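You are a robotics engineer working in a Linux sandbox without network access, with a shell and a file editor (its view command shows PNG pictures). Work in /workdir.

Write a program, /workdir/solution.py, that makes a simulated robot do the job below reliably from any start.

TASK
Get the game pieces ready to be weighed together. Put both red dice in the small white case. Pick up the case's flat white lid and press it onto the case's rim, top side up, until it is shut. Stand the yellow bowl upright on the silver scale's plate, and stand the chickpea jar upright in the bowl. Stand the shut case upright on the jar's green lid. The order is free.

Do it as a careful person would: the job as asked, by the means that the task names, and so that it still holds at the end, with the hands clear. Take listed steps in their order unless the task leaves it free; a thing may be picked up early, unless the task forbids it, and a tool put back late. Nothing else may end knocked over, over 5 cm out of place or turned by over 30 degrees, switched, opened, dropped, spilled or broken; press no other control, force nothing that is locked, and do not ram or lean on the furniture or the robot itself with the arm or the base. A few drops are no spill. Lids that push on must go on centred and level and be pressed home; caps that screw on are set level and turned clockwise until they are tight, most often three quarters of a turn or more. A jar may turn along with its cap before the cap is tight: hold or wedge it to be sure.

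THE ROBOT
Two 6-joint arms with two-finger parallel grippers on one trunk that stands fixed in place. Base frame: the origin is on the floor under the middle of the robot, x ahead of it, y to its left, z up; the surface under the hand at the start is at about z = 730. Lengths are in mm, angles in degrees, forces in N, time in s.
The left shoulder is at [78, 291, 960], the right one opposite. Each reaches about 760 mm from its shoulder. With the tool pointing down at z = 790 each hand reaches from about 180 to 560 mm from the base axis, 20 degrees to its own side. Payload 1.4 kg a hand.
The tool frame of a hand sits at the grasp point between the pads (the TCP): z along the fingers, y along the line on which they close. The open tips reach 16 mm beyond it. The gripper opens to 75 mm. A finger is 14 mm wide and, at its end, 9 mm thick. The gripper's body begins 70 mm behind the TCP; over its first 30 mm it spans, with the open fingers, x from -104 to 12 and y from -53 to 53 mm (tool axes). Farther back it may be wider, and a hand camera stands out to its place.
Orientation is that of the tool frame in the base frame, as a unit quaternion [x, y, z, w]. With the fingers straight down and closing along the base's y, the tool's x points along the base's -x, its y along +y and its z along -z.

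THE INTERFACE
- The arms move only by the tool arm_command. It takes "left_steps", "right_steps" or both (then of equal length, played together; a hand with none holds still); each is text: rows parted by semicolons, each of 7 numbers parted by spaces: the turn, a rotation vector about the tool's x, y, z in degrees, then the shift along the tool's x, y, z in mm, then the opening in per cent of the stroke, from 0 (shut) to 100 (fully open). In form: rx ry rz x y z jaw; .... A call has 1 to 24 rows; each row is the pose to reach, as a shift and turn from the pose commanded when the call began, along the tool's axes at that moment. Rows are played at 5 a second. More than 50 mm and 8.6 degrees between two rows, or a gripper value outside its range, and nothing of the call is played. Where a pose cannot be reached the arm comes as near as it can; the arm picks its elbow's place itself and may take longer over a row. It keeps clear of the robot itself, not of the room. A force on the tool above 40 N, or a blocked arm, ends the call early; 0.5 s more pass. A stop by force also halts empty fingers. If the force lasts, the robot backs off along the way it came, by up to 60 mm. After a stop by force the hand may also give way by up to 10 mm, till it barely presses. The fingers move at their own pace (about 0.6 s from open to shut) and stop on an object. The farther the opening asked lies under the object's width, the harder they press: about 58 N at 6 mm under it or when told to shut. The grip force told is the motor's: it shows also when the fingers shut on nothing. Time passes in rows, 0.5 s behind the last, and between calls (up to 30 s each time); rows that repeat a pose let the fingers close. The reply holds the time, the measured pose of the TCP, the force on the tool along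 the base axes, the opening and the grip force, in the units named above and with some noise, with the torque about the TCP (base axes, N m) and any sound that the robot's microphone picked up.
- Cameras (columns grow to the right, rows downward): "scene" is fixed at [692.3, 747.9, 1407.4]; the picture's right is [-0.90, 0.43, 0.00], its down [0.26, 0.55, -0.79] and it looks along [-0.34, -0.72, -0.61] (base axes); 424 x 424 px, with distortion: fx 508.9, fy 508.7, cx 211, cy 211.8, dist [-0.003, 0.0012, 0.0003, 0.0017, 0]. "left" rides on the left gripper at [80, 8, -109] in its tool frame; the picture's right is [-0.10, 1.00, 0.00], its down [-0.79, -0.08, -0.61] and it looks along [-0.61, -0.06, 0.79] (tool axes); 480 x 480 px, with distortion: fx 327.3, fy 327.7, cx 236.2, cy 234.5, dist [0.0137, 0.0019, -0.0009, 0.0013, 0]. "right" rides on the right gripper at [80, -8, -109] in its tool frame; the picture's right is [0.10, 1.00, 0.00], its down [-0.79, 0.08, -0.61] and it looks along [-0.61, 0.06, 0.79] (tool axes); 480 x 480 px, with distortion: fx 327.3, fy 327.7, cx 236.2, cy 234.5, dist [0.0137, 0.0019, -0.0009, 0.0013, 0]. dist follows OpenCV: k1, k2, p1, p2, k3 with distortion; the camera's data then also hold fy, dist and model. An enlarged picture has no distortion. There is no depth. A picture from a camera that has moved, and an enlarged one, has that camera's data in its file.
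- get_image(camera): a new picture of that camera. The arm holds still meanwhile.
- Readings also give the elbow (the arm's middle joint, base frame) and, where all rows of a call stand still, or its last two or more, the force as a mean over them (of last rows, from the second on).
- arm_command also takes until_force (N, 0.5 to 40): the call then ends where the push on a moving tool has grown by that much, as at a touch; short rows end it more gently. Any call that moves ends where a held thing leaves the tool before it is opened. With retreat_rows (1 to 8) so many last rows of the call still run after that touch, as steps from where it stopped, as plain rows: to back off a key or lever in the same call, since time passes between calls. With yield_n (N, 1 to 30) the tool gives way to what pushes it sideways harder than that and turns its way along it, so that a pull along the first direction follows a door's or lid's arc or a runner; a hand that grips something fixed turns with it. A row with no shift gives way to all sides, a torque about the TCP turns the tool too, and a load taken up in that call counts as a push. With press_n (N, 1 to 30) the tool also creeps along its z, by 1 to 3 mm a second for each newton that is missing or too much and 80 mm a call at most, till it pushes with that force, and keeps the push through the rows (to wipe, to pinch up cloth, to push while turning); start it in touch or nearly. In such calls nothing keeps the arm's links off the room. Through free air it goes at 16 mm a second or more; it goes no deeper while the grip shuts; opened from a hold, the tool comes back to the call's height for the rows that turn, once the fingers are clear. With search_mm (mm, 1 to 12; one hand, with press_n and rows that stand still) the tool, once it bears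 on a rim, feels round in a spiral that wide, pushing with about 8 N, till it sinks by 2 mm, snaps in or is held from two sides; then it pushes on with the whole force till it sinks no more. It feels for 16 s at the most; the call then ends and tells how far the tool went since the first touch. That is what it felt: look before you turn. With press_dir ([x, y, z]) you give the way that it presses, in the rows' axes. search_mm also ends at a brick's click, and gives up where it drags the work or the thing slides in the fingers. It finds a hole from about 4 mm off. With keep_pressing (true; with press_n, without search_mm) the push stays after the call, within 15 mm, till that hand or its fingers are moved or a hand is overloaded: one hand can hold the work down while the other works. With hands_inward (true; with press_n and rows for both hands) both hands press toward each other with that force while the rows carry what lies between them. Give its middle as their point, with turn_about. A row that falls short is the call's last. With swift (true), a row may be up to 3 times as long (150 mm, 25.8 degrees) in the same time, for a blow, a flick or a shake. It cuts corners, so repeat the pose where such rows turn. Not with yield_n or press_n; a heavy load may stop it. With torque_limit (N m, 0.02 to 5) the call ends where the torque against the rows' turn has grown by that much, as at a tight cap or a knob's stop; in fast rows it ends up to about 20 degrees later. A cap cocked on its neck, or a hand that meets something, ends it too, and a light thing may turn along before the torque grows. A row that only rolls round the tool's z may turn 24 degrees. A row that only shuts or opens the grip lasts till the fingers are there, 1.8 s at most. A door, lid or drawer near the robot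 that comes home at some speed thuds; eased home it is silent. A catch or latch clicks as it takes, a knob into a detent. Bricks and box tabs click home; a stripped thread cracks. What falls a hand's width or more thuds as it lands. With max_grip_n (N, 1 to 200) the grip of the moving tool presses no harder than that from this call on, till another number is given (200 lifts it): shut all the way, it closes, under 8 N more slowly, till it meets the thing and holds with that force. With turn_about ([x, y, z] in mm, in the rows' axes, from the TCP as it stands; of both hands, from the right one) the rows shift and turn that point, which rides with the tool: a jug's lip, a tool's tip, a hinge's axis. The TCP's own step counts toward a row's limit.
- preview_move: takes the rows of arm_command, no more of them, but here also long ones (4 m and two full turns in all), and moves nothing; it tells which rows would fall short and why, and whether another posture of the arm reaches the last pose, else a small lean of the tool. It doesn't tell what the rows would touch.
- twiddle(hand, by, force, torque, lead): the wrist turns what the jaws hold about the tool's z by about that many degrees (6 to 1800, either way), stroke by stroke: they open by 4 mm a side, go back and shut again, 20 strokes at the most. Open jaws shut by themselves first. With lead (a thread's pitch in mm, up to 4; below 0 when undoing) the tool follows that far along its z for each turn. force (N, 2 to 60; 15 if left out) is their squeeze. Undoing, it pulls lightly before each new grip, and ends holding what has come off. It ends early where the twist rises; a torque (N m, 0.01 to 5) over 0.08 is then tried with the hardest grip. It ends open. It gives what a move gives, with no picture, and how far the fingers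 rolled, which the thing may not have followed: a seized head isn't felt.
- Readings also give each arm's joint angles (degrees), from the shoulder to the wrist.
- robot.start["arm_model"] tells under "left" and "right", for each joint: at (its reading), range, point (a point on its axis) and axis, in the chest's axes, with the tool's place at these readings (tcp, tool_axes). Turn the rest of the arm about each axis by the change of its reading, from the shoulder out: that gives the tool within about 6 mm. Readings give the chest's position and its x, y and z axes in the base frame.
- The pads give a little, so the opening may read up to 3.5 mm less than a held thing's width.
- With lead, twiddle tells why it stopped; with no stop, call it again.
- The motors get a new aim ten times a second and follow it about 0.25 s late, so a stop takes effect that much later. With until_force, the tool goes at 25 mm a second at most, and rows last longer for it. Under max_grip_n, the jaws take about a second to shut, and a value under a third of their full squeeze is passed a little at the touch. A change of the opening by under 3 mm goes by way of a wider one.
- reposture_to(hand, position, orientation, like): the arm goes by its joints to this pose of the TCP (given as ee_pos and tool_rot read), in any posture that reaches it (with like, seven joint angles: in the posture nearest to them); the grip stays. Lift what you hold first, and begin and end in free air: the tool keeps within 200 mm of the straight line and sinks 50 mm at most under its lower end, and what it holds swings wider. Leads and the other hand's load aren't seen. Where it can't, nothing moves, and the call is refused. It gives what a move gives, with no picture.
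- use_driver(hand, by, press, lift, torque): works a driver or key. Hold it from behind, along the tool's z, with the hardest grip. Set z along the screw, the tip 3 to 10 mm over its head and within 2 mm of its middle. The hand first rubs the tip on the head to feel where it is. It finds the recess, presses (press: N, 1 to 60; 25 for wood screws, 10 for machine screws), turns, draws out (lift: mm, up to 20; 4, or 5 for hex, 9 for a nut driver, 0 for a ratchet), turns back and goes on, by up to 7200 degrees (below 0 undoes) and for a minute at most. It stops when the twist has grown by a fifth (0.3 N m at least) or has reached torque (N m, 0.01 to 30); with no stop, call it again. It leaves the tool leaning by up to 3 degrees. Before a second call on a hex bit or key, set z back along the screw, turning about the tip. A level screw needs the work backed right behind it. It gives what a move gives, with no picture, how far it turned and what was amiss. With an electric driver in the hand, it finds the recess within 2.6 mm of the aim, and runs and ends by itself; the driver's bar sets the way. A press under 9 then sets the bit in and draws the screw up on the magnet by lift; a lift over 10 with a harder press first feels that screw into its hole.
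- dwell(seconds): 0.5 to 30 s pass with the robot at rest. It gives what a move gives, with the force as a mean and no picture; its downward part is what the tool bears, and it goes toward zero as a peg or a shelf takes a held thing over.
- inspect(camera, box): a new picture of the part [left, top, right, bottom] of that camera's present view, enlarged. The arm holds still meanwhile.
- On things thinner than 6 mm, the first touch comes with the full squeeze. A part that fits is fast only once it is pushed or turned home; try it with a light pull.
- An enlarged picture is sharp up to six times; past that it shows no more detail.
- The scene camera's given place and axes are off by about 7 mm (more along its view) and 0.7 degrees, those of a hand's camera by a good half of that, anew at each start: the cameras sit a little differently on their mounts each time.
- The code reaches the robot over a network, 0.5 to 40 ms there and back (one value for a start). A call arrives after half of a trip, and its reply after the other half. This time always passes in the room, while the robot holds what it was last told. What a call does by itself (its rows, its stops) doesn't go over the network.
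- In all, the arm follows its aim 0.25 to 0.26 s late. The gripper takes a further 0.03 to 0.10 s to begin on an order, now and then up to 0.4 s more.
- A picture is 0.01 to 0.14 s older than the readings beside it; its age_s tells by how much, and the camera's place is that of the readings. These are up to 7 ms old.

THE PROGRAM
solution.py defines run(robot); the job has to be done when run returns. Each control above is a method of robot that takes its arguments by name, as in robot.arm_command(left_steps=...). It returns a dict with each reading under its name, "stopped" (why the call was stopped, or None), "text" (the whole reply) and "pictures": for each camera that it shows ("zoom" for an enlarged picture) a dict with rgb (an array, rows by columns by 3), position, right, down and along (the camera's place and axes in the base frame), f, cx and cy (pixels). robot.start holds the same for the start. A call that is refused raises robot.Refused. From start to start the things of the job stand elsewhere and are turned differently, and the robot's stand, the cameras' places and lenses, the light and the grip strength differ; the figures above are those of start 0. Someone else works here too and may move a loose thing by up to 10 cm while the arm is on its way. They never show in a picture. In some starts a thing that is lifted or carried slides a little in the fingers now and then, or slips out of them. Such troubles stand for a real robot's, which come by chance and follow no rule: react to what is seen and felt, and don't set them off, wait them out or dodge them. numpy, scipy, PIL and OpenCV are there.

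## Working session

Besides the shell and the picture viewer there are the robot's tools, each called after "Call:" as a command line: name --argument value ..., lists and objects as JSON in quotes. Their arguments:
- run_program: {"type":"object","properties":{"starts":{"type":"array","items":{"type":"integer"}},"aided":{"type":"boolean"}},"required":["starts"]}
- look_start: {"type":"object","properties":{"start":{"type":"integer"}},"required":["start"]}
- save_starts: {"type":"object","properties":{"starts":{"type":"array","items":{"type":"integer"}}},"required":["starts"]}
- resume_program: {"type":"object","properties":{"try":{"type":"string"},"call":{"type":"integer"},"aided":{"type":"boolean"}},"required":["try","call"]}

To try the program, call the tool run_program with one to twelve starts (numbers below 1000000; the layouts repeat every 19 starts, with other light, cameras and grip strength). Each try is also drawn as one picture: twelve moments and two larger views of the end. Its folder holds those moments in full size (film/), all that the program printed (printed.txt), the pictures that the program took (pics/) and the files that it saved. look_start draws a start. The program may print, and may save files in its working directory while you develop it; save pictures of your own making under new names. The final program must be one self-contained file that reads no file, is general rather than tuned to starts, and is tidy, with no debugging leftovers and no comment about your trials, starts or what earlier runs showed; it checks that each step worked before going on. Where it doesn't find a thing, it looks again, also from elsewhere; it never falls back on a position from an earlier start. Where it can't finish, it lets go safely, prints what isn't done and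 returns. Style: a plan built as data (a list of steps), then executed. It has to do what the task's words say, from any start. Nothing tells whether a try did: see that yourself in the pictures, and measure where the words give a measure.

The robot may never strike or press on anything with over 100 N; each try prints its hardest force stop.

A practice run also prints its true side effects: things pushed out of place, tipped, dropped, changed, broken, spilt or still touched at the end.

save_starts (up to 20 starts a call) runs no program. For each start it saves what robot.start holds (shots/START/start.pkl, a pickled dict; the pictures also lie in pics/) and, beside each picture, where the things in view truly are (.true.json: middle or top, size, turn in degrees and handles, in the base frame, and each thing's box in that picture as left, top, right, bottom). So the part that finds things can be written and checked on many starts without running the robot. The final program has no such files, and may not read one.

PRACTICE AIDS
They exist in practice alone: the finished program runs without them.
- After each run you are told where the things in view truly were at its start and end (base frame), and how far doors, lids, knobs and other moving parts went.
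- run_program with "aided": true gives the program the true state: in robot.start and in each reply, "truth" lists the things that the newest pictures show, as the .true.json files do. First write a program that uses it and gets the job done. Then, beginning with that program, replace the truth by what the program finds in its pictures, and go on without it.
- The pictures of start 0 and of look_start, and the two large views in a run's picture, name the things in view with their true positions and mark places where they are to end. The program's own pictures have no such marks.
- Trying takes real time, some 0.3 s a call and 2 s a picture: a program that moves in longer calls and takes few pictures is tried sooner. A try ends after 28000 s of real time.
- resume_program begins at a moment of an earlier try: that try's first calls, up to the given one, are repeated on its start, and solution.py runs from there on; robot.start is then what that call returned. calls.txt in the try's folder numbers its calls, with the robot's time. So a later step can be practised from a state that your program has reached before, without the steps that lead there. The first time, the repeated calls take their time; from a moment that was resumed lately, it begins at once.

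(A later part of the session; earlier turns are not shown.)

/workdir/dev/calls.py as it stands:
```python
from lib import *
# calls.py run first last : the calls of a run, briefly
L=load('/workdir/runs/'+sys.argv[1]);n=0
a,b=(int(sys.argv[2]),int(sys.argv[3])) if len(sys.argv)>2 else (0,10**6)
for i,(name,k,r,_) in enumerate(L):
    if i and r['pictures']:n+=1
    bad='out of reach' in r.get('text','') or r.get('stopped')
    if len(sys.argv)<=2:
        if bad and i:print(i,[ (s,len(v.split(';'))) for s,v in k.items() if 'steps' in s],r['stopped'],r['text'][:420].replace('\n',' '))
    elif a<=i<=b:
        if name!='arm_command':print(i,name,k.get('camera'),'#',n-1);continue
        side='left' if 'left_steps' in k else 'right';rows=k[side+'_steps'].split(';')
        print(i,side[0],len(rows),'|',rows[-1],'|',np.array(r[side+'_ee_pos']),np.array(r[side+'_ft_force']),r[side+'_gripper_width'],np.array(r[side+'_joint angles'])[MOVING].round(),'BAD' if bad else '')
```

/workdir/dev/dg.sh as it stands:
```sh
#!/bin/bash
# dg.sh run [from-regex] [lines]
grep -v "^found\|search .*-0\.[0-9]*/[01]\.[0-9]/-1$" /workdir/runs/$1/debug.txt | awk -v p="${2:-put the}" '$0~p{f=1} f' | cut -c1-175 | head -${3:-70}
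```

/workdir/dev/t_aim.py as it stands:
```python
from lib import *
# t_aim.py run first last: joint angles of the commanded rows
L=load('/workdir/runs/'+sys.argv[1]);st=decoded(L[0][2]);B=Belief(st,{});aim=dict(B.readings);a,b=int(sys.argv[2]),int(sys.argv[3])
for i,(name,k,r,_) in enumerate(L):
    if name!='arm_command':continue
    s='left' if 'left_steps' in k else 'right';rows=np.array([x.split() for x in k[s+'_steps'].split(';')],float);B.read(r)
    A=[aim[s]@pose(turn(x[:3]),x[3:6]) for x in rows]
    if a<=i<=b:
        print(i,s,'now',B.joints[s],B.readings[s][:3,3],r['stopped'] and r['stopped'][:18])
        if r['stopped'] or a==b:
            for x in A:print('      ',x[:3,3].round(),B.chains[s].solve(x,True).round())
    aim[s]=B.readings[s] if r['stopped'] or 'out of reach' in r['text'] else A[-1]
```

Call:
run_program --starts '[1,2,3,4,5,7,8,9,10,12,14,16]' --aided true

```text
start 1: the program ran to its end; ended at 451 s after 390 calls; force stops 0; side effects: none; picture: runs/022_start1/film.png
truly, at the start (base frame, mm): dice middle [447.0, -85.0, 738.0], turned 146.0 degrees; small case middle [416.0, -215.0, 765.0], turned 162.0 degrees; dice middle [479.0, -16.0, 738.0], turned -151.0 degrees; bowl middle [550.0, -281.0, 758.0], turned 25.0 degrees; kitchen scale pan top [647.0, -21.0, 748.0], turned -90.0 degrees; chickpea jar middle [418.0, 277.0, 784.0], turned 75.0 degrees; chickpea jar lid middle [418.0, 277.0, 834.0], turned 75.0 degrees; small case lid middle [420.0, 0.0, 735.0], turned -90.0 degrees; kitchen scale tare button middle [543.0, -76.0, 749.0], slid to -0.0 (shut 0.0, open 2.0)
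truly, at the end (base frame, mm): small case middle [660.0, -21.0, 902.0], turned -158.0 degrees; bowl middle [651.0, -22.0, 776.0], turned 19.0 degrees; kitchen scale pan top [647.0, -21.0, 748.0], turned -90.0 degrees; chickpea jar middle [653.0, -26.0, 809.0], turned 37.0 degrees; chickpea jar lid middle [653.0, -26.0, 859.0], turned 37.0 degrees
truly, parts that move: kitchen scale tare button slides from 0 (shut) to 2 (open) mm: -0 at the start, -0 to -0 on the way, -0 at the end
put the first die in the case
  trouble: the die 1 is not where it was
put the first die in the case
put the second die in the case
press the lid onto the case
stand the bowl on the scale
DROP bowl [566.9  17.7 803.4]
  trouble: a held thing left the tool
stand the bowl on the scale
stand the jar in the bowl
  trouble: stopped in row 7 (left hand): the held thing left the tool; the commanded pose is now the measured one
stand the jar in the bowl
stand the case on the jar
the job is done

start 2: the program ran to its end; ended at 382 s after 338 calls; force stops 0; side effects: none; picture: runs/022_start2/film.png
truly, at the start (base frame, mm): dice middle [378.0, -119.0, 738.0], turned 159.0 degrees; small case middle [324.0, -57.0, 765.0], turned 17.0 degrees; dice middle [279.0, 55.0, 738.0], turned 111.0 degrees; bowl middle [453.0, -367.0, 758.0], turned 41.0 degrees; kitchen scale pan top [572.0, -145.0, 748.0], turned -135.0 degrees; chickpea jar middle [462.0, 138.0, 784.0], turned 108.0 degrees; chickpea jar lid middle [462.0, 138.0, 834.0], turned 108.0 degrees; small case lid middle [426.0, 30.0, 735.0], turned -135.0 degrees; kitchen scale tare button middle [460.0, -110.0, 749.0], slid to -0.0 (shut 0.0, open 2.0); kitchen scale middle [559.0, -132.0, 739.0],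 turned -135.0 degrees
truly, at the end (base frame, mm): small case middle [576.0, -141.0, 902.0], turned -67.0 degrees; bowl middle [571.0, -146.0, 776.0], turned 26.0 degrees; kitchen scale pan top [572.0, -145.0, 748.0], turned -135.0 degrees; chickpea jar middle [574.0, -143.0, 809.0], turned 87.0 degrees; chickpea jar lid middle [574.0, -143.0, 859.0], turned 87.0 degrees; small case lid middle [576.0, -141.0, 937.0], turned 112.0 degrees
truly, parts that move: kitchen scale tare button slides from 0 (shut) to 2 (open) mm: -0 at the start, -0 to -0 on the way, -0 at the end
put the first die in the case
put the second die in the case
press the lid onto the case
DROP lid [394.   19.  837.7]
  trouble: a held thing left the tool
press the lid onto the case
stand the bowl on the scale
stand the jar in the bowl
stand the case on the jar
the job is done

start 3: the program ran to its end; ended at 887 s after 456 calls; force stops 0; side effects: none; picture: runs/022_start3/film.png
truly, at the start (base frame, mm): dice middle [430.0, -49.0, 738.0], turned -94.0 degrees; small case middle [387.0, -28.0, 765.0], turned 31.0 degrees; dice middle [542.0, 229.0, 738.0], turned -114.0 degrees; bowl middle [528.0, -289.0, 758.0], turned -14.0 degrees; kitchen scale pan top [680.0, -37.0, 748.0], turned -135.0 degrees; chickpea jar middle [759.0, 218.0, 784.0], turned 116.0 degrees; chickpea jar lid middle [759.0, 218.0, 834.0], turned 116.0 degrees; small case lid middle [535.0, 139.0, 735.0], turned -135.0 degrees; kitchen scale tare button middle [568.0, -2.0, 749.0], slid to -0.0 (shut 0.0, open 2.0)
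truly, at the end (base frame, mm): small case middle [674.0, -46.0, 902.0], turned 25.0 degrees; bowl middle [678.0, -39.0, 776.0], turned -8.0 degrees; chickpea jar middle [680.0, -41.0, 809.0], turned 94.0 degrees; chickpea jar lid middle [680.0, -41.0, 859.0], turned 94.0 degrees
truly, parts that move: kitchen scale tare button slides from 0 (shut) to 2 (open) mm: -0 at the start, -0 to -0 on the way, -0 at the end
put the first die in the case
put the second die in the case
press the lid onto the case
stand the bowl on the scale
stand the jar in the bowl
stand the case on the jar
DROP case [679.9 -42.5 902.4]
  trouble: a held thing left the tool
  trouble: can't find the case
stand the case on the jar
  trouble: can't find the case
not done: stand the case on the jar

start 4: the program ran to its end; ended at 712 s after 389 calls; force stops 0; side effects: pea jar tipped; pea jar was dropped, not set down; pea jar/cap was dropped, not set down; picture: runs/022_start4/film.png
truly, at the start (base frame, mm): dice middle [317.0, -65.0, 738.0], turned 2.0 degrees; small case middle [418.0, -25.0, 765.0], turned 77.0 degrees; dice middle [284.0, -26.0, 738.0], turned -169.0 degrees; bowl middle [448.0, -189.0, 758.0], turned -21.0 degrees; kitchen scale pan top [629.0, -88.0, 748.0], turned -135.0 degrees; chickpea jar middle [664.0, 285.0, 784.0], turned -85.0 degrees; chickpea jar lid middle [664.0, 285.0, 834.0], turned -85.0 degrees; small case lid middle [484.0, 88.0, 735.0], turned -135.0 degrees; kitchen scale tare button middle [517.0, -53.0, 749.0], slid to -0.0 (shut 0.0, open 2.0); kitchen scale middle [617.0, -75.0, 739.0], turned -135.0 degrees
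truly, at the end (base frame, mm): small case middle [417.0, -24.0, 765.0], turned 77.0 degrees; bowl middle [643.0, -77.0, 776.0], turned -57.0 degrees; chickpea jar middle [439.0, -141.0, 764.0], turned -61.0 degrees; chickpea jar lid middle [395.0, -166.0, 764.0], turned -61.0 degrees
truly, parts that move: kitchen scale tare button slides from 0 (shut) to 2 (open) mm: -0 at the start, -0 to -0 on the way, -0 at the end
put the first die in the case
put the second die in the case
press the lid onto the case
stand the bowl on the scale
stand the jar in the bowl
DROP jar [532.6 -91.6 852.6]
  trouble: a held thing left the tool
  trouble: can't find the jar
stand the jar in the bowl
  trouble: can't find the jar
not done: stand the jar in the bowl; stand the case on the jar

start 5: the program ran to its end; ended at 701 s after 402 calls; force stops 0; side effects: none; picture: runs/022_start5/film.png
truly, at the start (base frame, mm): dice middle [422.0, -190.0, 738.0], turned 121.0 degrees; small case middle [509.0, -198.0, 765.0], turned 179.0 degrees; dice middle [303.0, -24.0, 738.0], turned 161.0 degrees; bowl middle [627.0, -306.0, 758.0], turned 179.0 degrees; kitchen scale pan top [657.0, -15.0, 748.0], turned -90.0 degrees; chickpea jar middle [525.0, 255.0, 784.0], turned 5.0 degrees; chickpea jar lid middle [525.0, 255.0, 834.0], turned 5.0 degrees; small case lid middle [430.0, 6.0, 735.0], turned -90.0 degrees; kitchen scale tare button middle [553.0, -70.0, 749.0], slid to -0.0 (shut 0.0, open 2.0)
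truly, at the end (base frame, mm): small case middle [509.0, -198.0, 765.0], turned 179.0 degrees; bowl middle [654.0, -19.0, 776.0], turned -171.0 degrees; kitchen scale pan top [657.0, -15.0, 748.0], turned -90.0 degrees; chickpea jar middle [654.0, -18.0, 809.0], turned -26.0 degrees; chickpea jar lid middle [654.0, -18.0, 859.0], turned -26.0 degrees; small case lid middle [507.0, -191.0, 803.0], turned -179.0 degrees
truly, parts that move: kitchen scale tare button slides from 0 (shut) to 2 (open) mm: -0 at the start, -0 to -0 on the way, -0 at the end
put the first die in the case
put the second die in the case
press the lid onto the case
DROP lid [ 504.5 -197.5  839.2]
  trouble: a held thing left the tool
  trouble: can't find the lid
stand the bowl on the scale
stand the jar in the bowl
press the lid onto the case
  trouble: can't find the lid
not done: press the lid onto the case; stand the case on the jar

start 7: the program ran to its end; ended at 329 s after 230 calls; force stops 0; side effects: none; picture: runs/022_start7/film.png
truly, at the start (base frame, mm): dice middle [215.0, -120.0, 738.0], turned -105.0 degrees; small case middle [346.0, -30.0, 765.0], turned 20.0 degrees; dice middle [373.0, 45.0, 738.0], turned -160.0 degrees; bowl middle [383.0, -261.0, 758.0], turned 111.0 degrees; kitchen scale pan top [567.0, -102.0, 748.0], turned -135.0 degrees; chickpea jar middle [632.0, 84.0, 784.0], turned -111.0 degrees; chickpea jar lid middle [632.0, 84.0, 834.0], turned -111.0 degrees; kitchen scale tare button middle [455.0, -67.0, 749.0], slid to -0.0 (shut 0.0, open 2.0); small case lid middle [421.0, 74.0, 735.0], turned -135.0 degrees; kitchen scale middle [554.0, -89.0, 739.0], turned -135.0 degrees
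truly, at the end (base frame, mm): small case middle [347.0, -29.0, 765.0], turned 20.0 degrees; bowl middle [569.0, -100.0, 776.0], turned 166.0 degrees; kitchen scale pan top [567.0, -102.0, 748.0], turned -135.0 degrees; chickpea jar middle [572.0, -102.0, 809.0], turned -137.0 degrees; chickpea jar lid middle [572.0, -102.0, 859.0], turned -137.0 degrees
truly, parts that move: kitchen scale tare button slides from 0 (shut) to 2 (open) mm: -0 at the start, -0 to -0 on the way, -0 at the end
put the first die in the case
DROP die 1 [347.  -28.1 882.8]
  trouble: a held thing left the tool
put the first die in the case
  trouble: no grip takes the die 1 to the case
put the second die in the case
stand the bowl on the scale
stand the jar in the bowl
put the first die in the case
  trouble: no grip takes the die 1 to the case
put the first die in the case
  trouble: no grip takes the die 1 to the case
put the first die in the case
  trouble: no grip takes the die 1 to the case
put the first die in the case
  trouble: no grip takes the die 1 to the case
not done: put the first die in the case; press the lid onto the case; stand the case on the jar

start 8: the program ran to its end; ended at 336 s after 326 calls; force stops 0; side effects: none; picture: runs/022_start8/film.png
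truly, at the start (base frame, mm): dice middle [251.0, -331.0, 738.0], turned 46.0 degrees; small case middle [399.0, -258.0, 765.0], turned 172.0 degrees; dice middle [364.0, -326.0, 738.0], turned -130.0 degrees; bowl middle [284.0, -533.0, 758.0], turned -66.0 degrees; kitchen scale pan top [485.0, -507.0, 748.0], turned -180.0 degrees; chickpea jar middle [678.0, -184.0, 784.0], turned 93.0 degrees; chickpea jar lid middle [678.0, -184.0, 834.0], turned 93.0 degrees; kitchen scale tare button middle [430.0, -403.0, 749.0], slid to -0.0 (shut 0.0, open 2.0); kitchen scale middle [485.0, -489.0, 739.0], turned -180.0 degrees; small case lid middle [506.0, -280.0, 735.0], turned -180.0 degrees
truly, at the end (base frame, mm): small case middle [491.0, -506.0, 902.0], turned 151.0 degrees; bowl middle [487.0, -504.0, 776.0], turned -45.0 degrees; kitchen scale pan top [485.0, -507.0, 748.0], turned -180.0 degrees; chickpea jar middle [490.0, -506.0, 809.0], turned 49.0 degrees; chickpea jar lid middle [490.0, -506.0, 859.0], turned 49.0 degrees; small case lid middle [491.0, -506.0, 937.0], turned 151.0 degrees; kitchen scale tare button middle [430.0, -403.0, 749.0], slid to -0.0 (shut 0.0, open 2.0); kitchen scale middle [485.0, -489.0, 739.0], turned -180.0 degrees
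truly, parts that move: kitchen scale tare button slides from 0 (shut) to 2 (open) mm: -0 at the start, -0 to -0 on the way, -0 at the end
put the first die in the case
put the second die in the case
press the lid onto the case
stand the bowl on the scale
  trouble: the bowl is not where it was
stand the bowl on the scale
stand the jar in the bowl
stand the case on the jar
DROP case [ 393.7 -256.5  868.4]
  trouble: a held thing left the tool
stand the case on the jar
the job is done

start 9: the program ran to its end; ended at 834 s after 430 calls; force stops 0; side effects: pea jar tipped; pea jar was dropped, not set down; picture: runs/022_start9/film.png
truly, at the start (base frame, mm): dice middle [377.0, -160.0, 738.0], turned -32.0 degrees; small case middle [467.0, -202.0, 765.0], turned -20.0 degrees; dice middle [533.0, -185.0, 738.0], turned -41.0 degrees; bowl middle [188.0, -518.0, 758.0], turned -77.0 degrees; kitchen scale pan top [539.0, -507.0, 748.0], turned -180.0 degrees; chickpea jar middle [716.0, -175.0, 784.0], turned 64.0 degrees; chickpea jar lid middle [716.0, -175.0, 834.0], turned 64.0 degrees; kitchen scale tare button middle [484.0, -403.0, 749.0], slid to -0.0 (shut 0.0, open 2.0); kitchen scale middle [539.0, -489.0, 739.0], turned -180.0 degrees; small case lid middle [560.0, -280.0, 735.0], turned -180.0 degrees
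truly, at the end (base frame, mm): small case middle [470.0, -193.0, 765.0], turned 0.0 degrees; bowl middle [540.0, -520.0, 776.0], turned -32.0 degrees; kitchen scale pan top [539.0, -507.0, 748.0], turned -180.0 degrees; chickpea jar middle [471.0, -277.0, 764.0], turned 4.0 degrees; chickpea jar lid middle [467.0, -228.0, 764.0], turned 4.0 degrees; kitchen scale tare button middle [484.0, -403.0, 749.0], slid to -0.0 (shut 0.0, open 2.0); small case lid middle [470.0, -193.0, 800.0], turned -179.0 degrees; kitchen scale middle [539.0, -489.0, 739.0], turned -180.0 degrees
truly, parts that move: kitchen scale tare button slides from 0 (shut) to 2 (open) mm: -0 at the start, -0 to -0 on the way, -0 at the end
put the first die in the case
put the second die in the case
press the lid onto the case
stand the bowl on the scale
stand the jar in the bowl
DROP jar [ 509.3 -415.1  845.9]
  trouble: a held thing left the tool
  trouble: can't find the jar
stand the jar in the bowl
  trouble: no grip takes the jar to the bowl
stand the jar in the bowl
  trouble: no grip takes the jar to the bowl
stand the jar in the bowl
  trouble: no grip takes the jar to the bowl
stand the jar in the bowl
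  trouble: no grip takes the jar to the bowl
stand the jar in the bowl
  trouble: no grip takes the jar to the bowl
not done: stand the jar in the bowl; stand the case on the jar

start 10: the program ran to its end; ended at 319 s after 246 calls; force stops 0; side effects: none; picture: runs/022_start10/film.png
truly, at the start (base frame, mm): dice middle [362.0, -39.0, 738.0], turned -152.0 degrees; small case middle [409.0, -171.0, 765.0], turned 26.0 degrees; dice middle [278.0, -121.0, 738.0], turned -131.0 degrees; bowl middle [649.0, -185.0, 758.0], turned 8.0 degrees; kitchen scale pan top [607.0, 3.0, 748.0], turned -90.0 degrees; chickpea jar middle [472.0, 169.0, 784.0], turned -74.0 degrees; chickpea jar lid middle [472.0, 169.0, 834.0], turned -74.0 degrees; small case lid middle [380.0, 24.0, 735.0], turned -90.0 degrees; kitchen scale tare button middle [503.0, -52.0, 749.0], slid to -0.0 (shut 0.0, open 2.0); kitchen scale middle [589.0, 3.0, 739.0], turned -90.0 degrees
truly, at the end (base frame, mm): small case middle [409.0, -171.0, 765.0], turned 26.0 degrees; bowl middle [608.0, 1.0, 776.0], turned 12.0 degrees; kitchen scale pan top [607.0, 3.0, 748.0], turned -90.0 degrees; chickpea jar middle [610.0, -3.0, 809.0], turned -81.0 degrees; chickpea jar lid middle [610.0, -2.0, 859.0], turned -81.0 degrees
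truly, parts that move: kitchen scale tare button slides from 0 (shut) to 2 (open) mm: -0 at the start, -0 to -0 on the way, -0 at the end
put the first die in the case
DROP die 1 [ 414.2 -167.1  883.7]
  trouble: a held thing left the tool
  trouble: can't find the die 1
put the second die in the case
stand the bowl on the scale
stand the jar in the bowl
put the first die in the case
  trouble: can't find the die 1
not done: put the first die in the case; press the lid onto the case; stand the case on the jar

start 12: the program ran to its end; ended at 398 s after 365 calls; force stops 0; side effects: none; picture: runs/022_start12/film.png
truly, at the start (base frame, mm): dice middle [380.0, -38.0, 738.0], turned 73.0 degrees; small case middle [351.0, -100.0, 765.0], turned -133.0 degrees; dice middle [320.0, -47.0, 738.0], turned -143.0 degrees; bowl middle [395.0, -247.0, 758.0], turned -40.0 degrees; kitchen scale pan top [569.0, -148.0, 748.0], turned -135.0 degrees; chickpea jar middle [597.0, 223.0, 784.0], turned -114.0 degrees; chickpea jar lid middle [597.0, 223.0, 834.0], turned -115.0 degrees; small case lid middle [423.0, 27.0, 735.0], turned -135.0 degrees; kitchen scale tare button middle [456.0, -114.0, 749.0], slid to -0.0 (shut 0.0, open 2.0); kitchen scale middle [556.0, -136.0, 739.0], turned -135.0 degrees
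truly, at the end (base frame, mm): small case middle [570.0, -149.0, 902.0], turned -166.0 degrees; bowl middle [568.0, -147.0, 776.0], turned -68.0 degrees; chickpea jar middle [571.0, -151.0, 809.0], turned -139.0 degrees; chickpea jar lid middle [570.0, -150.0, 859.0], turned -139.0 degrees; small case lid middle [570.0, -148.0, 937.0], turned -166.0 degrees
truly, parts that move: kitchen scale tare button slides from 0 (shut) to 2 (open) mm: -0 at the start, -0 to -0 on the way, -0 at the end
put the first die in the case
put the second die in the case
  trouble: the die 2 is not where it was
put the second die in the case
press the lid onto the case
stand the bowl on the scale
DROP bowl [ 509.  -166.2  831.3]
  trouble: a held thing left the tool
stand the bowl on the scale
stand the jar in the bowl
stand the case on the jar
the job is done

start 14: the program ran to its end; ended at 705 s after 397 calls; force stops 0; side effects: pea jar tipped; pea jar was dropped, not set down; picture: runs/022_start14/film.png
truly, at the start (base frame, mm): dice middle [472.0, -109.0, 738.0], turned -103.0 degrees; small case middle [417.0, 17.0, 765.0], turned 37.0 degrees; dice middle [394.0, 77.0, 738.0], turned -127.0 degrees; bowl middle [453.0, -311.0, 758.0], turned 130.0 degrees; kitchen scale pan top [712.0, -176.0, 748.0], turned -135.0 degrees; chickpea jar middle [626.0, 121.0, 784.0], turned 90.0 degrees; chickpea jar lid middle [626.0, 121.0, 834.0], turned 90.0 degrees; kitchen scale tare button middle [600.0, -141.0, 749.0], slid to -0.0 (shut 0.0, open 2.0); small case lid middle [566.0, -1.0, 735.0], turned -135.0 degrees
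truly, at the end (base frame, mm): small case middle [417.0, 17.0, 765.0], turned 36.0 degrees; bowl middle [729.0, -180.0, 776.0], turned -172.0 degrees; kitchen scale pan top [712.0, -176.0, 748.0], turned -135.0 degrees; chickpea jar middle [520.0, -45.0, 764.0], turned 54.0 degrees; chickpea jar lid middle [480.0, -15.0, 764.0], turned 54.0 degrees
truly, parts that move: kitchen scale tare button slides from 0 (shut) to 2 (open) mm: -0 at the start, -0 to -0 on the way, -0 at the end
put the first die in the case
put the second die in the case
  trouble: the die 2 is not where it was
put the second die in the case
press the lid onto the case
stand the bowl on the scale
stand the jar in the bowl
DROP jar [ 636.5 -121.5  849.7]
  trouble: a held thing left the tool
  trouble: can't find the jar
stand the jar in the bowl
  trouble: can't find the jar
not done: stand the jar in the bowl; stand the case on the jar

start 16: the program ran to its end; ended at 428 s after 406 calls; force stops 0; side effects: none; picture: runs/022_start16/film.png
truly, at the start (base frame, mm): dice middle [211.0, -37.0, 738.0], turned -32.0 degrees; small case middle [320.0, -84.0, 765.0], turned 56.0 degrees; dice middle [424.0, -69.0, 738.0], turned -119.0 degrees; bowl middle [463.0, -339.0, 758.0], turned -117.0 degrees; kitchen scale pan top [591.0, -126.0, 748.0], turned -135.0 degrees; chickpea jar middle [550.0, 153.0, 784.0], turned -124.0 degrees; chickpea jar lid middle [550.0, 153.0, 834.0], turned -124.0 degrees; small case lid middle [445.0, 50.0, 735.0], turned -135.0 degrees; kitchen scale tare button middle [479.0, -91.0, 749.0], slid to -0.0 (shut 0.0, open 2.0); kitchen scale middle [578.0, -113.0, 739.0], turned -135.0 degrees
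truly, at the end (base frame, mm): small case middle [599.0, -127.0, 902.0], turned 16.0 degrees; bowl middle [591.0, -125.0, 776.0], turned -64.0 degrees; kitchen scale pan top [591.0, -126.0, 748.0], turned -135.0 degrees; chickpea jar middle [595.0, -127.0, 809.0], turned -153.0 degrees; chickpea jar lid middle [595.0, -127.0, 859.0], turned -153.0 degrees
truly, parts that move: kitchen scale tare button slides from 0 (shut) to 2 (open) mm: -0 at the start, -0 to -0 on the way, -0 at the end
put the first die in the case
DROP die 1 [254.9 -34.3 814.2]
  trouble: a held thing left the tool
put the first die in the case
put the second die in the case
press the lid onto the case
stand the bowl on the scale
stand the jar in the bowl
stand the case on the jar
the job is done
```

```bash
cd /workdir/dev; for r in 022_start1 019_start54 014_start1; do echo $r; python3 calls.py $r | cut -c1-150; done; ./dg.sh 022_start1 "stand the jar" 32
```

```text
022_start1
244 [('left_steps', 10)] stopped in row 7 (left hand): the held thing left the tool; the commanded pose is now the measured one time: 293.6 left_ee_po
019_start54
210 [('left_steps', 7)] stopped in row 7 (left hand): the held thing left the tool; the commanded pose is now the measured one time: 246.0 left_ee_pos
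014_start1
233 [('left_steps', 10)] stopped in row 7 (left hand): the held thing left the tool; the commanded pose is now the measured one time: 264.4 left_ee_po
stand the jar in the bowl
pick jar left [352.2  -4.5 838.1  18.8  -0.  -25.    0. ]
   #81 l jar+0.82/0.8/1
   #82 l jar+0.95/0.8/4
  at grasp [ 0.8  0.1 -1.   0.  -0.1 -0.5] [-2.7 -0.5  0.6]
   TRUTH jar [418, 277, 784] yaw 75 tilt 0 err [ 1.3 -2.1 -0. ]
  width 56.5
   #83 l jar+0.85/0.6/3
   TRUTH jar [417, 277, 816] yaw 75 tilt 1 err [ 1.  -2.3  0.2]
  trouble: stopped in row 7 (left hand): the held thing left the tool; the commanded pose is now the measured one
   #84 s bowl+1.00/1.0/1 case+0.61/1.0/1 scale+0.83/1.0/2
   #85 l bowl+0.70/0.8/0
   #91 s bowl+1.00/1.0/1 case+0.61/1.0/1 scale+0.82/1.0/2
   #92 r 
   #95 s bowl+1.00/1.0/0 case+0.63/1.0/1 scale+0.81/1.0/2
   #96 s search jar+0.97/1.0/2
stand the jar in the bowl
pick jar left [396.6  -6.9 838.1   3.   -0.  -25.    0. ]
   #97 l bowl+0.77/0.7/3 jar+0.82/0.8/4
   #98 l bowl+0.84/0.6/2 jar+0.90/0.8/4
  at grasp [-0.5 -0.2  0.5 -0.2 -0.1 -0. ] [-3.3 -0.9  0.6]
   TRUTH jar [463, 254, 784] yaw 64 tilt 0 err [-0.1 -2.4  0. ]
  width 56.3
   #99 l bowl+0.77/0.4/1 jar+0.75/0.6/2
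   TRUTH jar [460, 254, 815] yaw 64 tilt 2 err [-0.3 -2.   0.2]
   #100 l bowl+1.00/0.3/0 jar+0.71/0.6/2
   #101 l jar+0.68/0.6/1
   TRUTH bowl [650, -22, 776] yaw 19 tilt 0 err [ 0.7 -2.9 -0.4] | jar [649, -23, 817] yaw 38 tilt 1 err [ 0.9 -1.3  5.8]
   lower 7 [-1.5  1.9 -5.4  0.4  0.6  0.1] [-1.4  1.1  0.9]
   bear 2 1.7 [ 0.9 -0.3  5.2] []
   TRUTH jar [652, -26, 809] yaw 37 tilt 0 err [0.3 0.1 3.4]
   TRUTH jar [653, -26, 809] yaw 37 tilt 0 err [ 2.6 -1.5 -0.4]
```

```bash
cd /workdir/dev; python3 calls.py 022_start1 240 246; python3 t_aim.py 022_start1 244 244;  python3 calls.py 019_start54 206 211; python3 t_aim.py 019_start54 210 210; python3 calls.py 014_start1 229 234; grep -h "TRUTH jar" ../runs/019_start54/debug.txt | head -4; cat t_slide.py
```

```text
240 l 5 | 0.00 0.00 0.00 0.00 0.00 0.00 0.00 | [409.5 273.4 840.1] [-1.4  0.3  0.4] 56.5 [ 12.   5. 154. -31. 111.  16.] 
241 l 6 | -0.00 0.02 0.00 -28.52 -0.14 -19.56 0.00 | [402.6 275.3 863.3] [ 1.1 -0.4 -3.6] 56.5 [ 12.  -2. 151. -19. 111.  16.] 
242 l 3 | 0.29 -1.67 -0.65 -10.42 -2.95 -0.95 0.00 | [409.1 273.4 871.4] [ 2.7 -0.8 -2. ] 56.5 [ 12.  -3. 150. -19. 111.  16.] 
243 get_image left # 83
244 l 10 | 33.20 -0.69 22.19 -114.47 -159.01 55.22 0.00 | [514.2 198.2 929. ] [ 2.3 -1.1 -0.3] 0.1 [ 13.  10. 124. -12.  91.   1.] BAD
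245 l 3 | 0.00 0.00 0.00 0.00 0.00 0.00 0.00 | [514.  198.3 928.7] [ 1.3 -0.3 -0.2] 0.1 [ 13.  10. 124. -12.  91.   1.] 
246 l 2 | 0.00 0.00 0.00 0.00 0.00 0.00 0.13 | [514.  198.3 928.7] [ 0.5  0.4 -0.1] 0.1 [ 13.  10. 124. -12.  91.   1.] 
244 left now [ 12.8  10.1 124.  -12.3  90.8   0.8] [514.2 198.2 929. ] stopped in row 7 (
       [437. 260. 892.] [ 12.  -1. 145. -19. 107.  12.]
       [456. 246. 900.] [ 12.   1. 140. -18. 103.   9.]
       [475. 232. 909.] [ 12.   4. 135. -16.  99.   6.]
       [493. 217. 917.] [ 12.   7. 130. -14.  95.   4.]
       [511. 200. 926.] [ 13.  10. 124. -12.  91.   1.]
       [528. 182. 934.] [ 13.  13. 118.  -9.  87.  -1.]
       [544. 164. 943.] [ 14.  16. 112.  -6.  84.  -4.]
       [560. 144. 951.] [ 15.  20. 105.  -2.  80.  -6.]
       [560. 144. 951.] [ 15.  20. 105.  -2.  80.  -6.]
       [560. 144. 951.] [ 15.  20. 105.  -2.  80.  -6.]
206 l 5 | 0.00 0.00 0.00 0.00 0.00 0.00 0.00 | [541.1 151.4 843.9] [-1.8  0.4  2. ] 56.0 [ 18.  29. 119. -25.  93.   5.] 
207 l 6 | -0.00 0.01 0.00 -29.19 -0.92 -19.48 0.00 | [533.5 154.2 861.5] [-0.6  0.2 -3.9] 56.0 [ 18.  25. 118. -17.  93.   5.] 
208 l 3 | 0.16 -1.95 -0.10 -14.95 -1.10 -2.50 0.00 | [539.2 152.1 872.4] [-1.1 -0.2 -2.5] 56.0 [ 18.  25. 117. -17.  93.   4.] 
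209 get_image left # 65
210 l 7 | 23.10 0.58 15.59 -70.66 -91.74 -12.97 0.00 | [555.2  60.2 969.7] [-0.2  0.7  0.1] 0.0 [22. 24. 96.  2. 74. -9.] BAD
211 l 3 | 0.00 0.00 0.00 0.00 0.00 0.00 0.00 | [555.2  60.2 969.6] [-0.6 -0.4  0.5] 0.0 [22. 24. 96.  2. 74. -9.] 
210 left now [21.8 24.3 95.6  1.7 74.1 -9. ] [555.2  60.2 969.7] stopped in row 7 (
       [551. 132. 905.] [ 18.  23. 113. -15.  89.   2.]
       [553. 114. 919.] [ 19.  23. 109. -11.  85.  -1.]
       [554.  95. 933.] [ 20.  24. 105.  -7.  81.  -4.]
       [555.  76. 947.] [ 21.  24. 100.  -2.  77.  -6.]
       [554.  57. 961.] [22. 25. 95.  2. 74. -9.]
       [554.  57. 961.] [22. 25. 95.  2. 74. -9.]
       [554.  57. 961.] [22. 25. 95.  2. 74. -9.]
229 l 5 | 0.00 0.00 0.00 0.00 0.00 0.00 0.00 | [408.3 274.4 839.1] [-3.   0.3  0.1] 56.5 [ 12.   5. 154. -32. 110.  15.] 
230 l 6 | -0.01 0.01 0.01 -28.88 -0.07 -19.44 0.00 | [404.5 275.3 865. ] [ 0.3 -0.4 -3.7] 56.5 [ 12.  -2. 151. -20. 110.  15.] 
231 l 2 | 0.25 -1.29 -0.41 -7.46 -1.48 -1.64 0.00 | [407.1 274.7 870.6] [ 0.8 -0.9 -4. ] 56.5 [ 12.  -3. 151. -20. 110.  15.] 
232 get_image left # 76
233 l 10 | 33.86 -1.36 22.74 -117.39 -152.49 58.94 0.00 | [517.5 199.1 932.9] [ 1.8 -0.9 -0.3] 0.0 [ 12.  10. 123. -12.  88.  -1.] BAD
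234 l 3 | 0.00 0.00 0.00 0.00 0.00 0.00 0.00 | [517.4 199.1 932.7] [ 1.7  0.  -1. ] 0.0 [ 12.  10. 123. -12.  88.  -1.] 
   TRUTH jar [550, 153, 784] yaw -124 tilt 0 err [ 1.2 -2.5 -0. ]
   TRUTH jar [547, 153, 811] yaw -124 tilt 1 err [ 1.5 -0.5  2.2]
   TRUTH jar [552, 88, 784] yaw -139 tilt 0 err [ 1.8 -2.4  0. ]
   TRUTH jar [550, 86, 813] yaw -139 tilt 1 err [ 2.9 -2.2  5.7]
from lib import *
import collections
S=collections.defaultdict(list)
for d in sorted(sum((glob.glob('/workdir/runs/'+g) for g in sys.argv[1:]),[])):
    L=load(d);st=decoded(L[0][2]);B=Belief(st,ALL);seq=[];cur=None;n=-1
    for name,k,r,_ in L[1:]:
        if not r['pictures']:continue
        n+=1;b=r['belief'];held=[(a,t) for a,t in b['things'].items() if t[2]]
        if not held:cur=None;continue
        a,t=held[0];loc=nudged(t[1],b['state'][B.slots[a]]);loc=loc@pose(None,UP*{'jar':104,'case':58,'lid':4,'bowl':28}.get(a,8))
        if cur is None or cur[0]!=a:cur=(a,[]);seq.append(cur)
        cur[1].append((n,loc))
    for a,ls in seq:
        if len(ls)<3:continue
        t=twist_between(ls[0][1],ls[-1][1]);tw=np.array([twist_between(ls[1][1],x) for _,x in ls[1:]]);m=np.abs(tw).max(0)
        S[a.split()[0]].append(np.r_[np.abs(t),m])
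        if norm(t[[0,2]])>6 or abs(t[4])>6 or norm(m[[0,2]])>4.5 or m[4]>5:print(d[-11:],a,ls[0][0],'total',t.round(1),'after first look',m.round(1))
for a in S:print(a,len(S[a]),np.percentile(S[a],90,axis=0).round(1))
```

```bash
cd /workdir; grep -A14 "^DROP" runs/022_start7/debug.txt | cut -c1-170; grep -h "^found jar\|search jar+" runs/022_start9/debug.txt | cut -c1-170;  grep -c "better" runs/022_*/debug.txt; grep -B3 "better True" runs/022_*/debug.txt | cut -c1-200 | head -30
```

```text
DROP die 1 [347.  -28.1 882.8]
   TRUTH 
  trouble: a held thing left the tool
   #16 s bowl+0.89/0.9/3 jar+0.98/1.0/1 case+0.70/1.0/3 lid+0.92/1.0/0 scale+0.86/1.0/5
   #17 r jar+0.73/0.5/2 case+0.87/1.0/2 lid+0.96/0.9/1 scale+0.72/0.8/2
   #18 s bowl+0.89/0.9/3 jar+0.97/1.0/1 case+0.70/1.0/3 lid+0.91/1.0/0 scale+0.88/1.0/5
   #19 l 
   #20 s bowl+0.89/1.0/3 jar+0.98/1.0/1 case+0.82/1.0/3 lid+0.95/1.0/0 scale+0.83/1.0/3
   #21 l jar+0.86/1.0/2 lid+0.82/1.0/3 scale+0.74/0.9/2
   #22 l 
   #23 l bowl+0.97/0.4/1 jar+0.89/0.5/1 case+0.78/1.0/5 lid+0.83/0.9/1 scale+0.86/0.5/2
   #24 l 
   #25 l jar+0.94/1.0/0
   #26 l bowl+0.97/0.8/2 jar+0.92/0.8/2 case+0.72/1.0/3 lid+0.85/1.0/1 scale+0.81/1.0/1
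   #27 r bowl+1.00/0.7/0 jar+0.59/0.8/1 case+0.87/1.0/7 lid+0.78/0.9/0 scale+0.70/1.0/2
   #1 s search jar+0.78/1.0/2
found jar scene [ 715.5 -178.5  730. ]
   #140 r search jar+0.61/0.3/2
   #141 r search jar+0.50/0.3/1
   #142 r search jar+0.55/0.3/2
   #143 r search jar+0.58/0.3/2
   #197 r search jar+0.63/0.3/2
found jar right [915.7 552.1 730. ]
runs/022_start1/debug.txt:0
runs/022_start10/debug.txt:2
runs/022_start12/debug.txt:2
runs/022_start14/debug.txt:0
runs/022_start16/debug.txt:0
runs/022_start2/debug.txt:0
runs/022_start3/debug.txt:4
runs/022_start4/debug.txt:1
runs/022_start5/debug.txt:5
runs/022_start7/debug.txt:0
runs/022_start8/debug.txt:0
runs/022_start9/debug.txt:0
runs/022_start3/debug.txt-   #40 l lid+0.69/1.0/0
runs/022_start3/debug.txt-   #41 l lid-0.31/1.0/-1 scale+0.74/0.5/1
runs/022_start3/debug.txt-   #41 l lid+0.75/1.0/1 scale+0.70/0.5/8
runs/022_start3/debug.txt:   ^ better True
--
runs/022_start3/debug.txt-   #74 r scale+0.70/0.9/1 bowl-0.46/0.8/-1 jar+0.67/1.0/3 case+0.86/0.9/2
runs/022_start3/debug.txt-   ^ better False
runs/022_start3/debug.txt-   #74 r bowl+0.77/0.8/1 jar+0.67/1.0/6 case+0.86/0.9/2 scale+0.80/0.9/8
runs/022_start3/debug.txt:   ^ better True
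--
runs/022_start5/debug.txt-   #176 r scale+0.73/0.7/2 bowl+1.00/0.5/1 case-0.49/1.0/-1
runs/022_start5/debug.txt-   ^ better False
runs/022_start5/debug.txt-   #176 r bowl+1.00/0.3/1 jar+0.57/0.5/3 case+0.51/1.0/5 scale+0.70/0.7/5
runs/022_start5/debug.txt:   ^ better True
```

View /workdir/runs/022_start4/film.png

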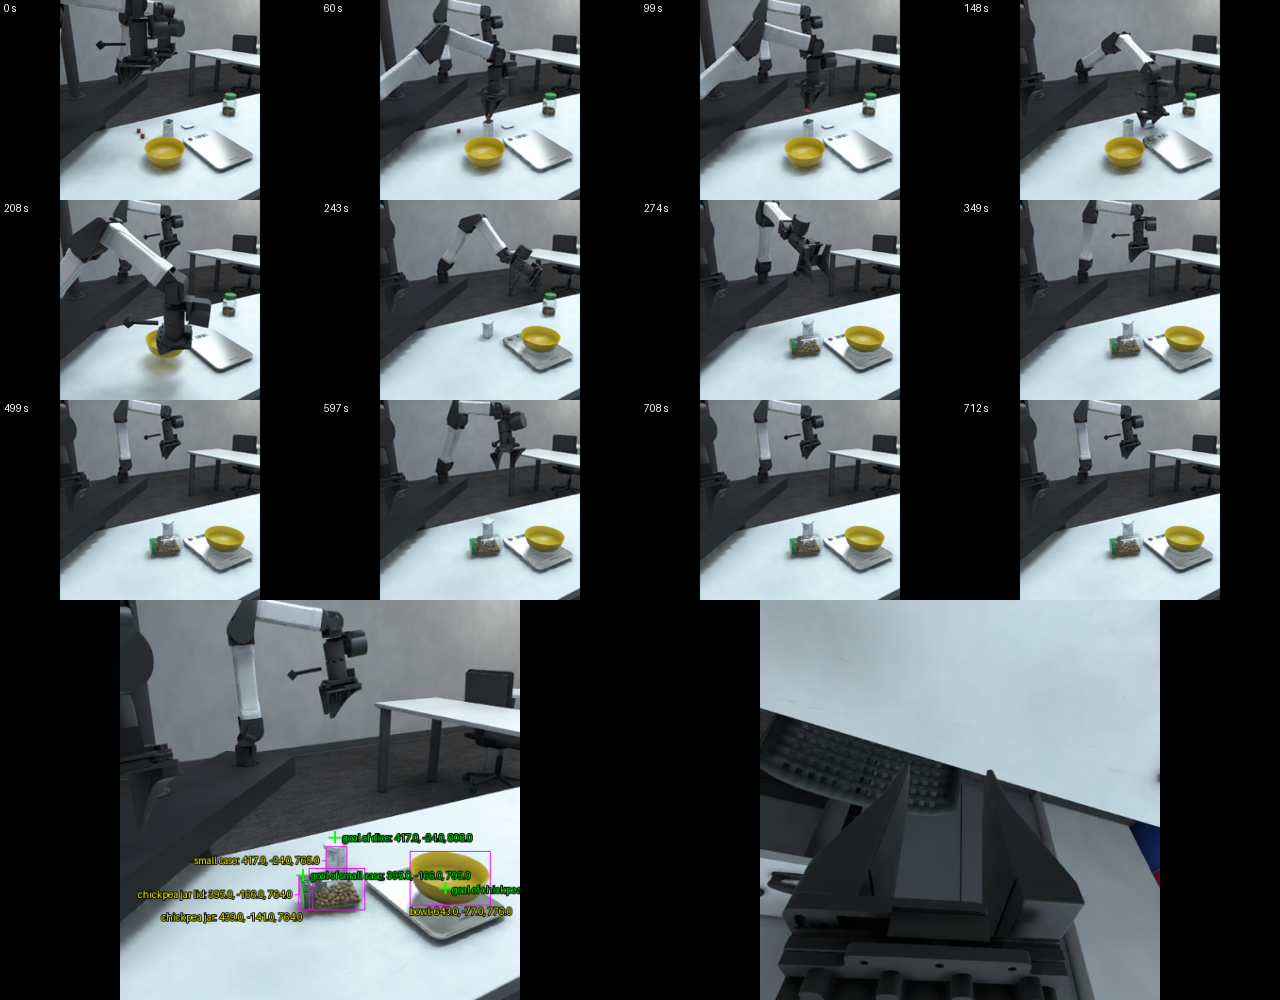

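```bash
cd /workdir; grep -B8 -A8 "better True" runs/022_start3/debug.txt | cut -c1-170 | head -48; grep -n "found die\|search die" runs/022_start7/debug.txt | cut -c1-160; cd dev; python3 t_ov.py "[('022_start3',41),('022_start3',74),('022_start9',196),('022_start7',27)]"; cat t_ov.py
```

```text
   TRUTH die [380, -32, 758] yaw -22 tilt 9  | die [387, -25, 742] yaw -148 tilt 0  | case [387, -28, 765] yaw 31 tilt 0 err [ 0.3 -1.   0.3]
   #38 s bowl+0.82/1.0/2 jar+0.94/1.0/1 case+0.56/0.7/1 lid+0.72/1.0/1 scale+0.93/1.0/2
press the lid onto the case
pick lid left [499.5 -18.6 748.3 -26.3  -0.   22.   -0. ]
   #39 l lid+0.96/1.0/0 scale+0.71/0.6/0
   #40 l lid+0.69/1.0/0
   #41 l lid-0.31/1.0/-1 scale+0.74/0.5/1
   #41 l lid+0.75/1.0/1 scale+0.70/0.5/8
   ^ better True
   #42 l lid+0.75/1.0/1
  at grasp [ 0.6 -0.2  1.  -0.1 -0.4 -0.1] [ 3.8 -1.2  1.9]
   TRUTH lid [535, 139, 735] yaw -135 tilt 0 err [ 0.2 -1.6 -0. ]
   bear 2 1.5 [-6.3  1.8  5.8] []
   touch -2.0
  width 57.0
   #43 l lid+0.61/1.0/3 scale+0.67/0.4/7
   #44 l lid+0.63/1.0/1
--
  at grasp [ 0.3 -0.9 -1.2 -0.1 -0.   0.2] [-2.8 -1.9  3.1]
   TRUTH case [387, -26, 765] yaw 30 tilt 0 err [-0.3 -1.5  0.3]
  width 40.0
   #74 r bowl-0.49/0.8/-1 jar-0.48/1.0/-1 case+0.86/0.9/2 scale+0.70/0.9/1
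   #74 r jar-0.48/1.0/-1 bowl-0.49/0.8/-1 case+0.86/0.9/2 scale+0.70/0.9/1
   #74 r scale+0.70/0.9/1 bowl-0.46/0.8/-1 jar+0.67/1.0/3 case+0.86/0.9/2
   ^ better False
   #74 r bowl+0.77/0.8/1 jar+0.67/1.0/6 case+0.86/0.9/2 scale+0.80/0.9/8
   ^ better True
   TRUTH case [386, -28, 797] yaw 30 tilt 0 err [7.1 3.4 0.5]
   #75 r jar+0.72/0.6/8 case+0.78/0.9/1
DROP case [679.9 -42.5 902.4]
   TRUTH case [674, -46, 902] yaw 25 tilt 0 err [ 4.9  4.  35.7]
  trouble: a held thing left the tool
   #76 s bowl+0.94/0.9/0 jar+0.68/1.0/3 scale+0.99/0.9/1
   #77 r 
   #78 r search case-0.33/0.8/-1
12:   #5 s search die 1+0.90/1.0/5 search die 1+0.91/1.0/0 search die 1-0.40/1.0/-1 search die 1-0.38/1.0/-1
13:found die 1 scene [370.8  45.8 730. ]
14:   #6 s search die 2+1.00/1.0/3 search die 2+0.98/1.0/15 search die 2-0.38/1.0/-1 search die 2+0.98/1.0/1
15:found die 2 scene [ 212.8 -120.1  730. ]
47:   #28 r search die 1+0.74/0.4/11 search die 1+0.70/0.4/11 search die 1-0.61/0.4/-1 search die 1+0.72/0.4/12
48:found die 1 right [1002.3 -153.1  730. ]
from lib import *
# t_ov.py "[(run,idx)]": whole pictures with the logged belief
ims=[];C={}
for run,j in eval(sys.argv[1]):
    if run not in C:C[run]=pictures_of(run)
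    st,P=C[run];B,p=restore(st,P[j]);im=overlay(B,p);cv2.putText(im,f'{run[-7:]} {j}',(5,25),0,.7,(0,0,255),2);ims.append(im)
montage(ims,3,500)
```

View /workdir/pics/m.png

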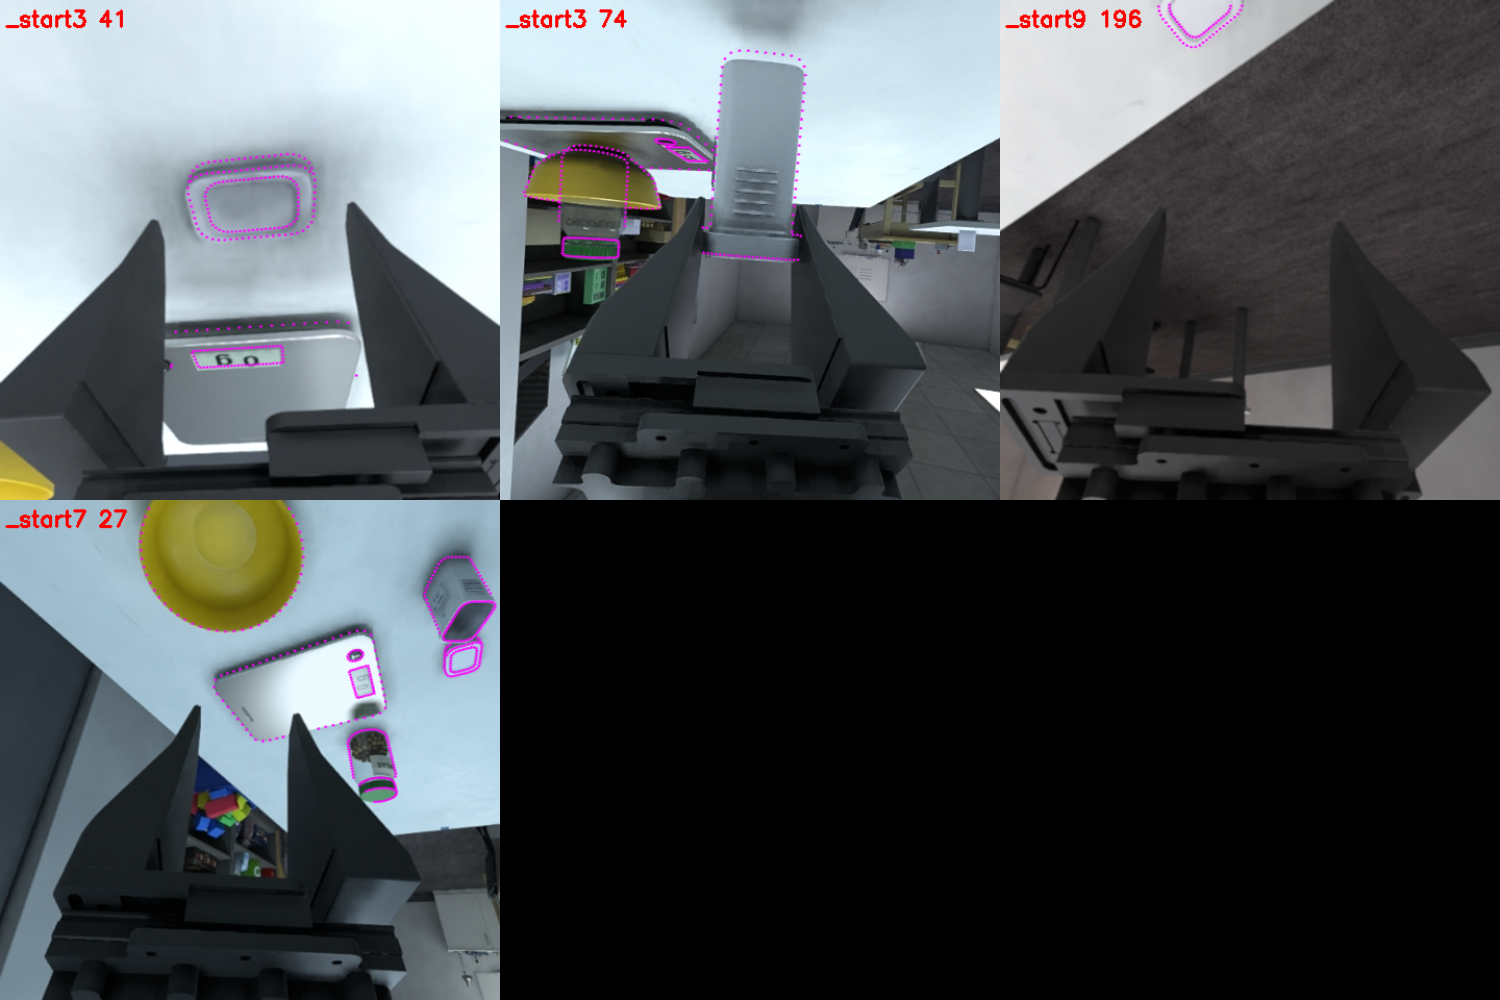

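```bash
cd /workdir; grep -h -B1 "^found" runs/019_*/debug.txt runs/02*/debug.txt | grep -v "^--" | paste - - | grep -E "\+[01]\.[0-9]+/0\.[0-6]/" | cut -c1-230
```

```text
   #36 r search scale+0.75/0.6/4 search scale-0.30/0.7/-1	found scale right [ 559.6 -130.1  730. ]
   #0 s search bowl+0.89/0.5/1	found bowl scene [ 177.6 -506.8  730. ]
   #63 r search bowl+0.84/0.5/19	found bowl right [ 101.4 -551.9  730. ]
   #0 s search bowl+0.89/0.5/1	found bowl scene [ 177.6 -506.8  730. ]
   #3 s search case+0.83/0.6/1	found case scene [ 406.6 -220.6  730. ]
   #5 s search die 1-0.47/0.3/-1 search die 1+0.59/0.3/3 search die 1+1.00/0.3/1 search die 1+1.00/0.3/4	found die 1 scene [178.6 -90.7 730. ]
   #71 r search bowl+0.87/0.5/8	found bowl right [561.3  12.  748. ]
   #28 r search die 1+0.74/0.4/11 search die 1+0.70/0.4/11 search die 1-0.61/0.4/-1 search die 1+0.72/0.4/12	found die 1 right [1002.3 -153.1  730. ]
   #57 r search bowl+0.93/0.6/33	found bowl right [ 224.1 -520.7  730. ]
   #197 r search jar+0.63/0.3/2	found jar right [915.7 552.1 730. ]
```

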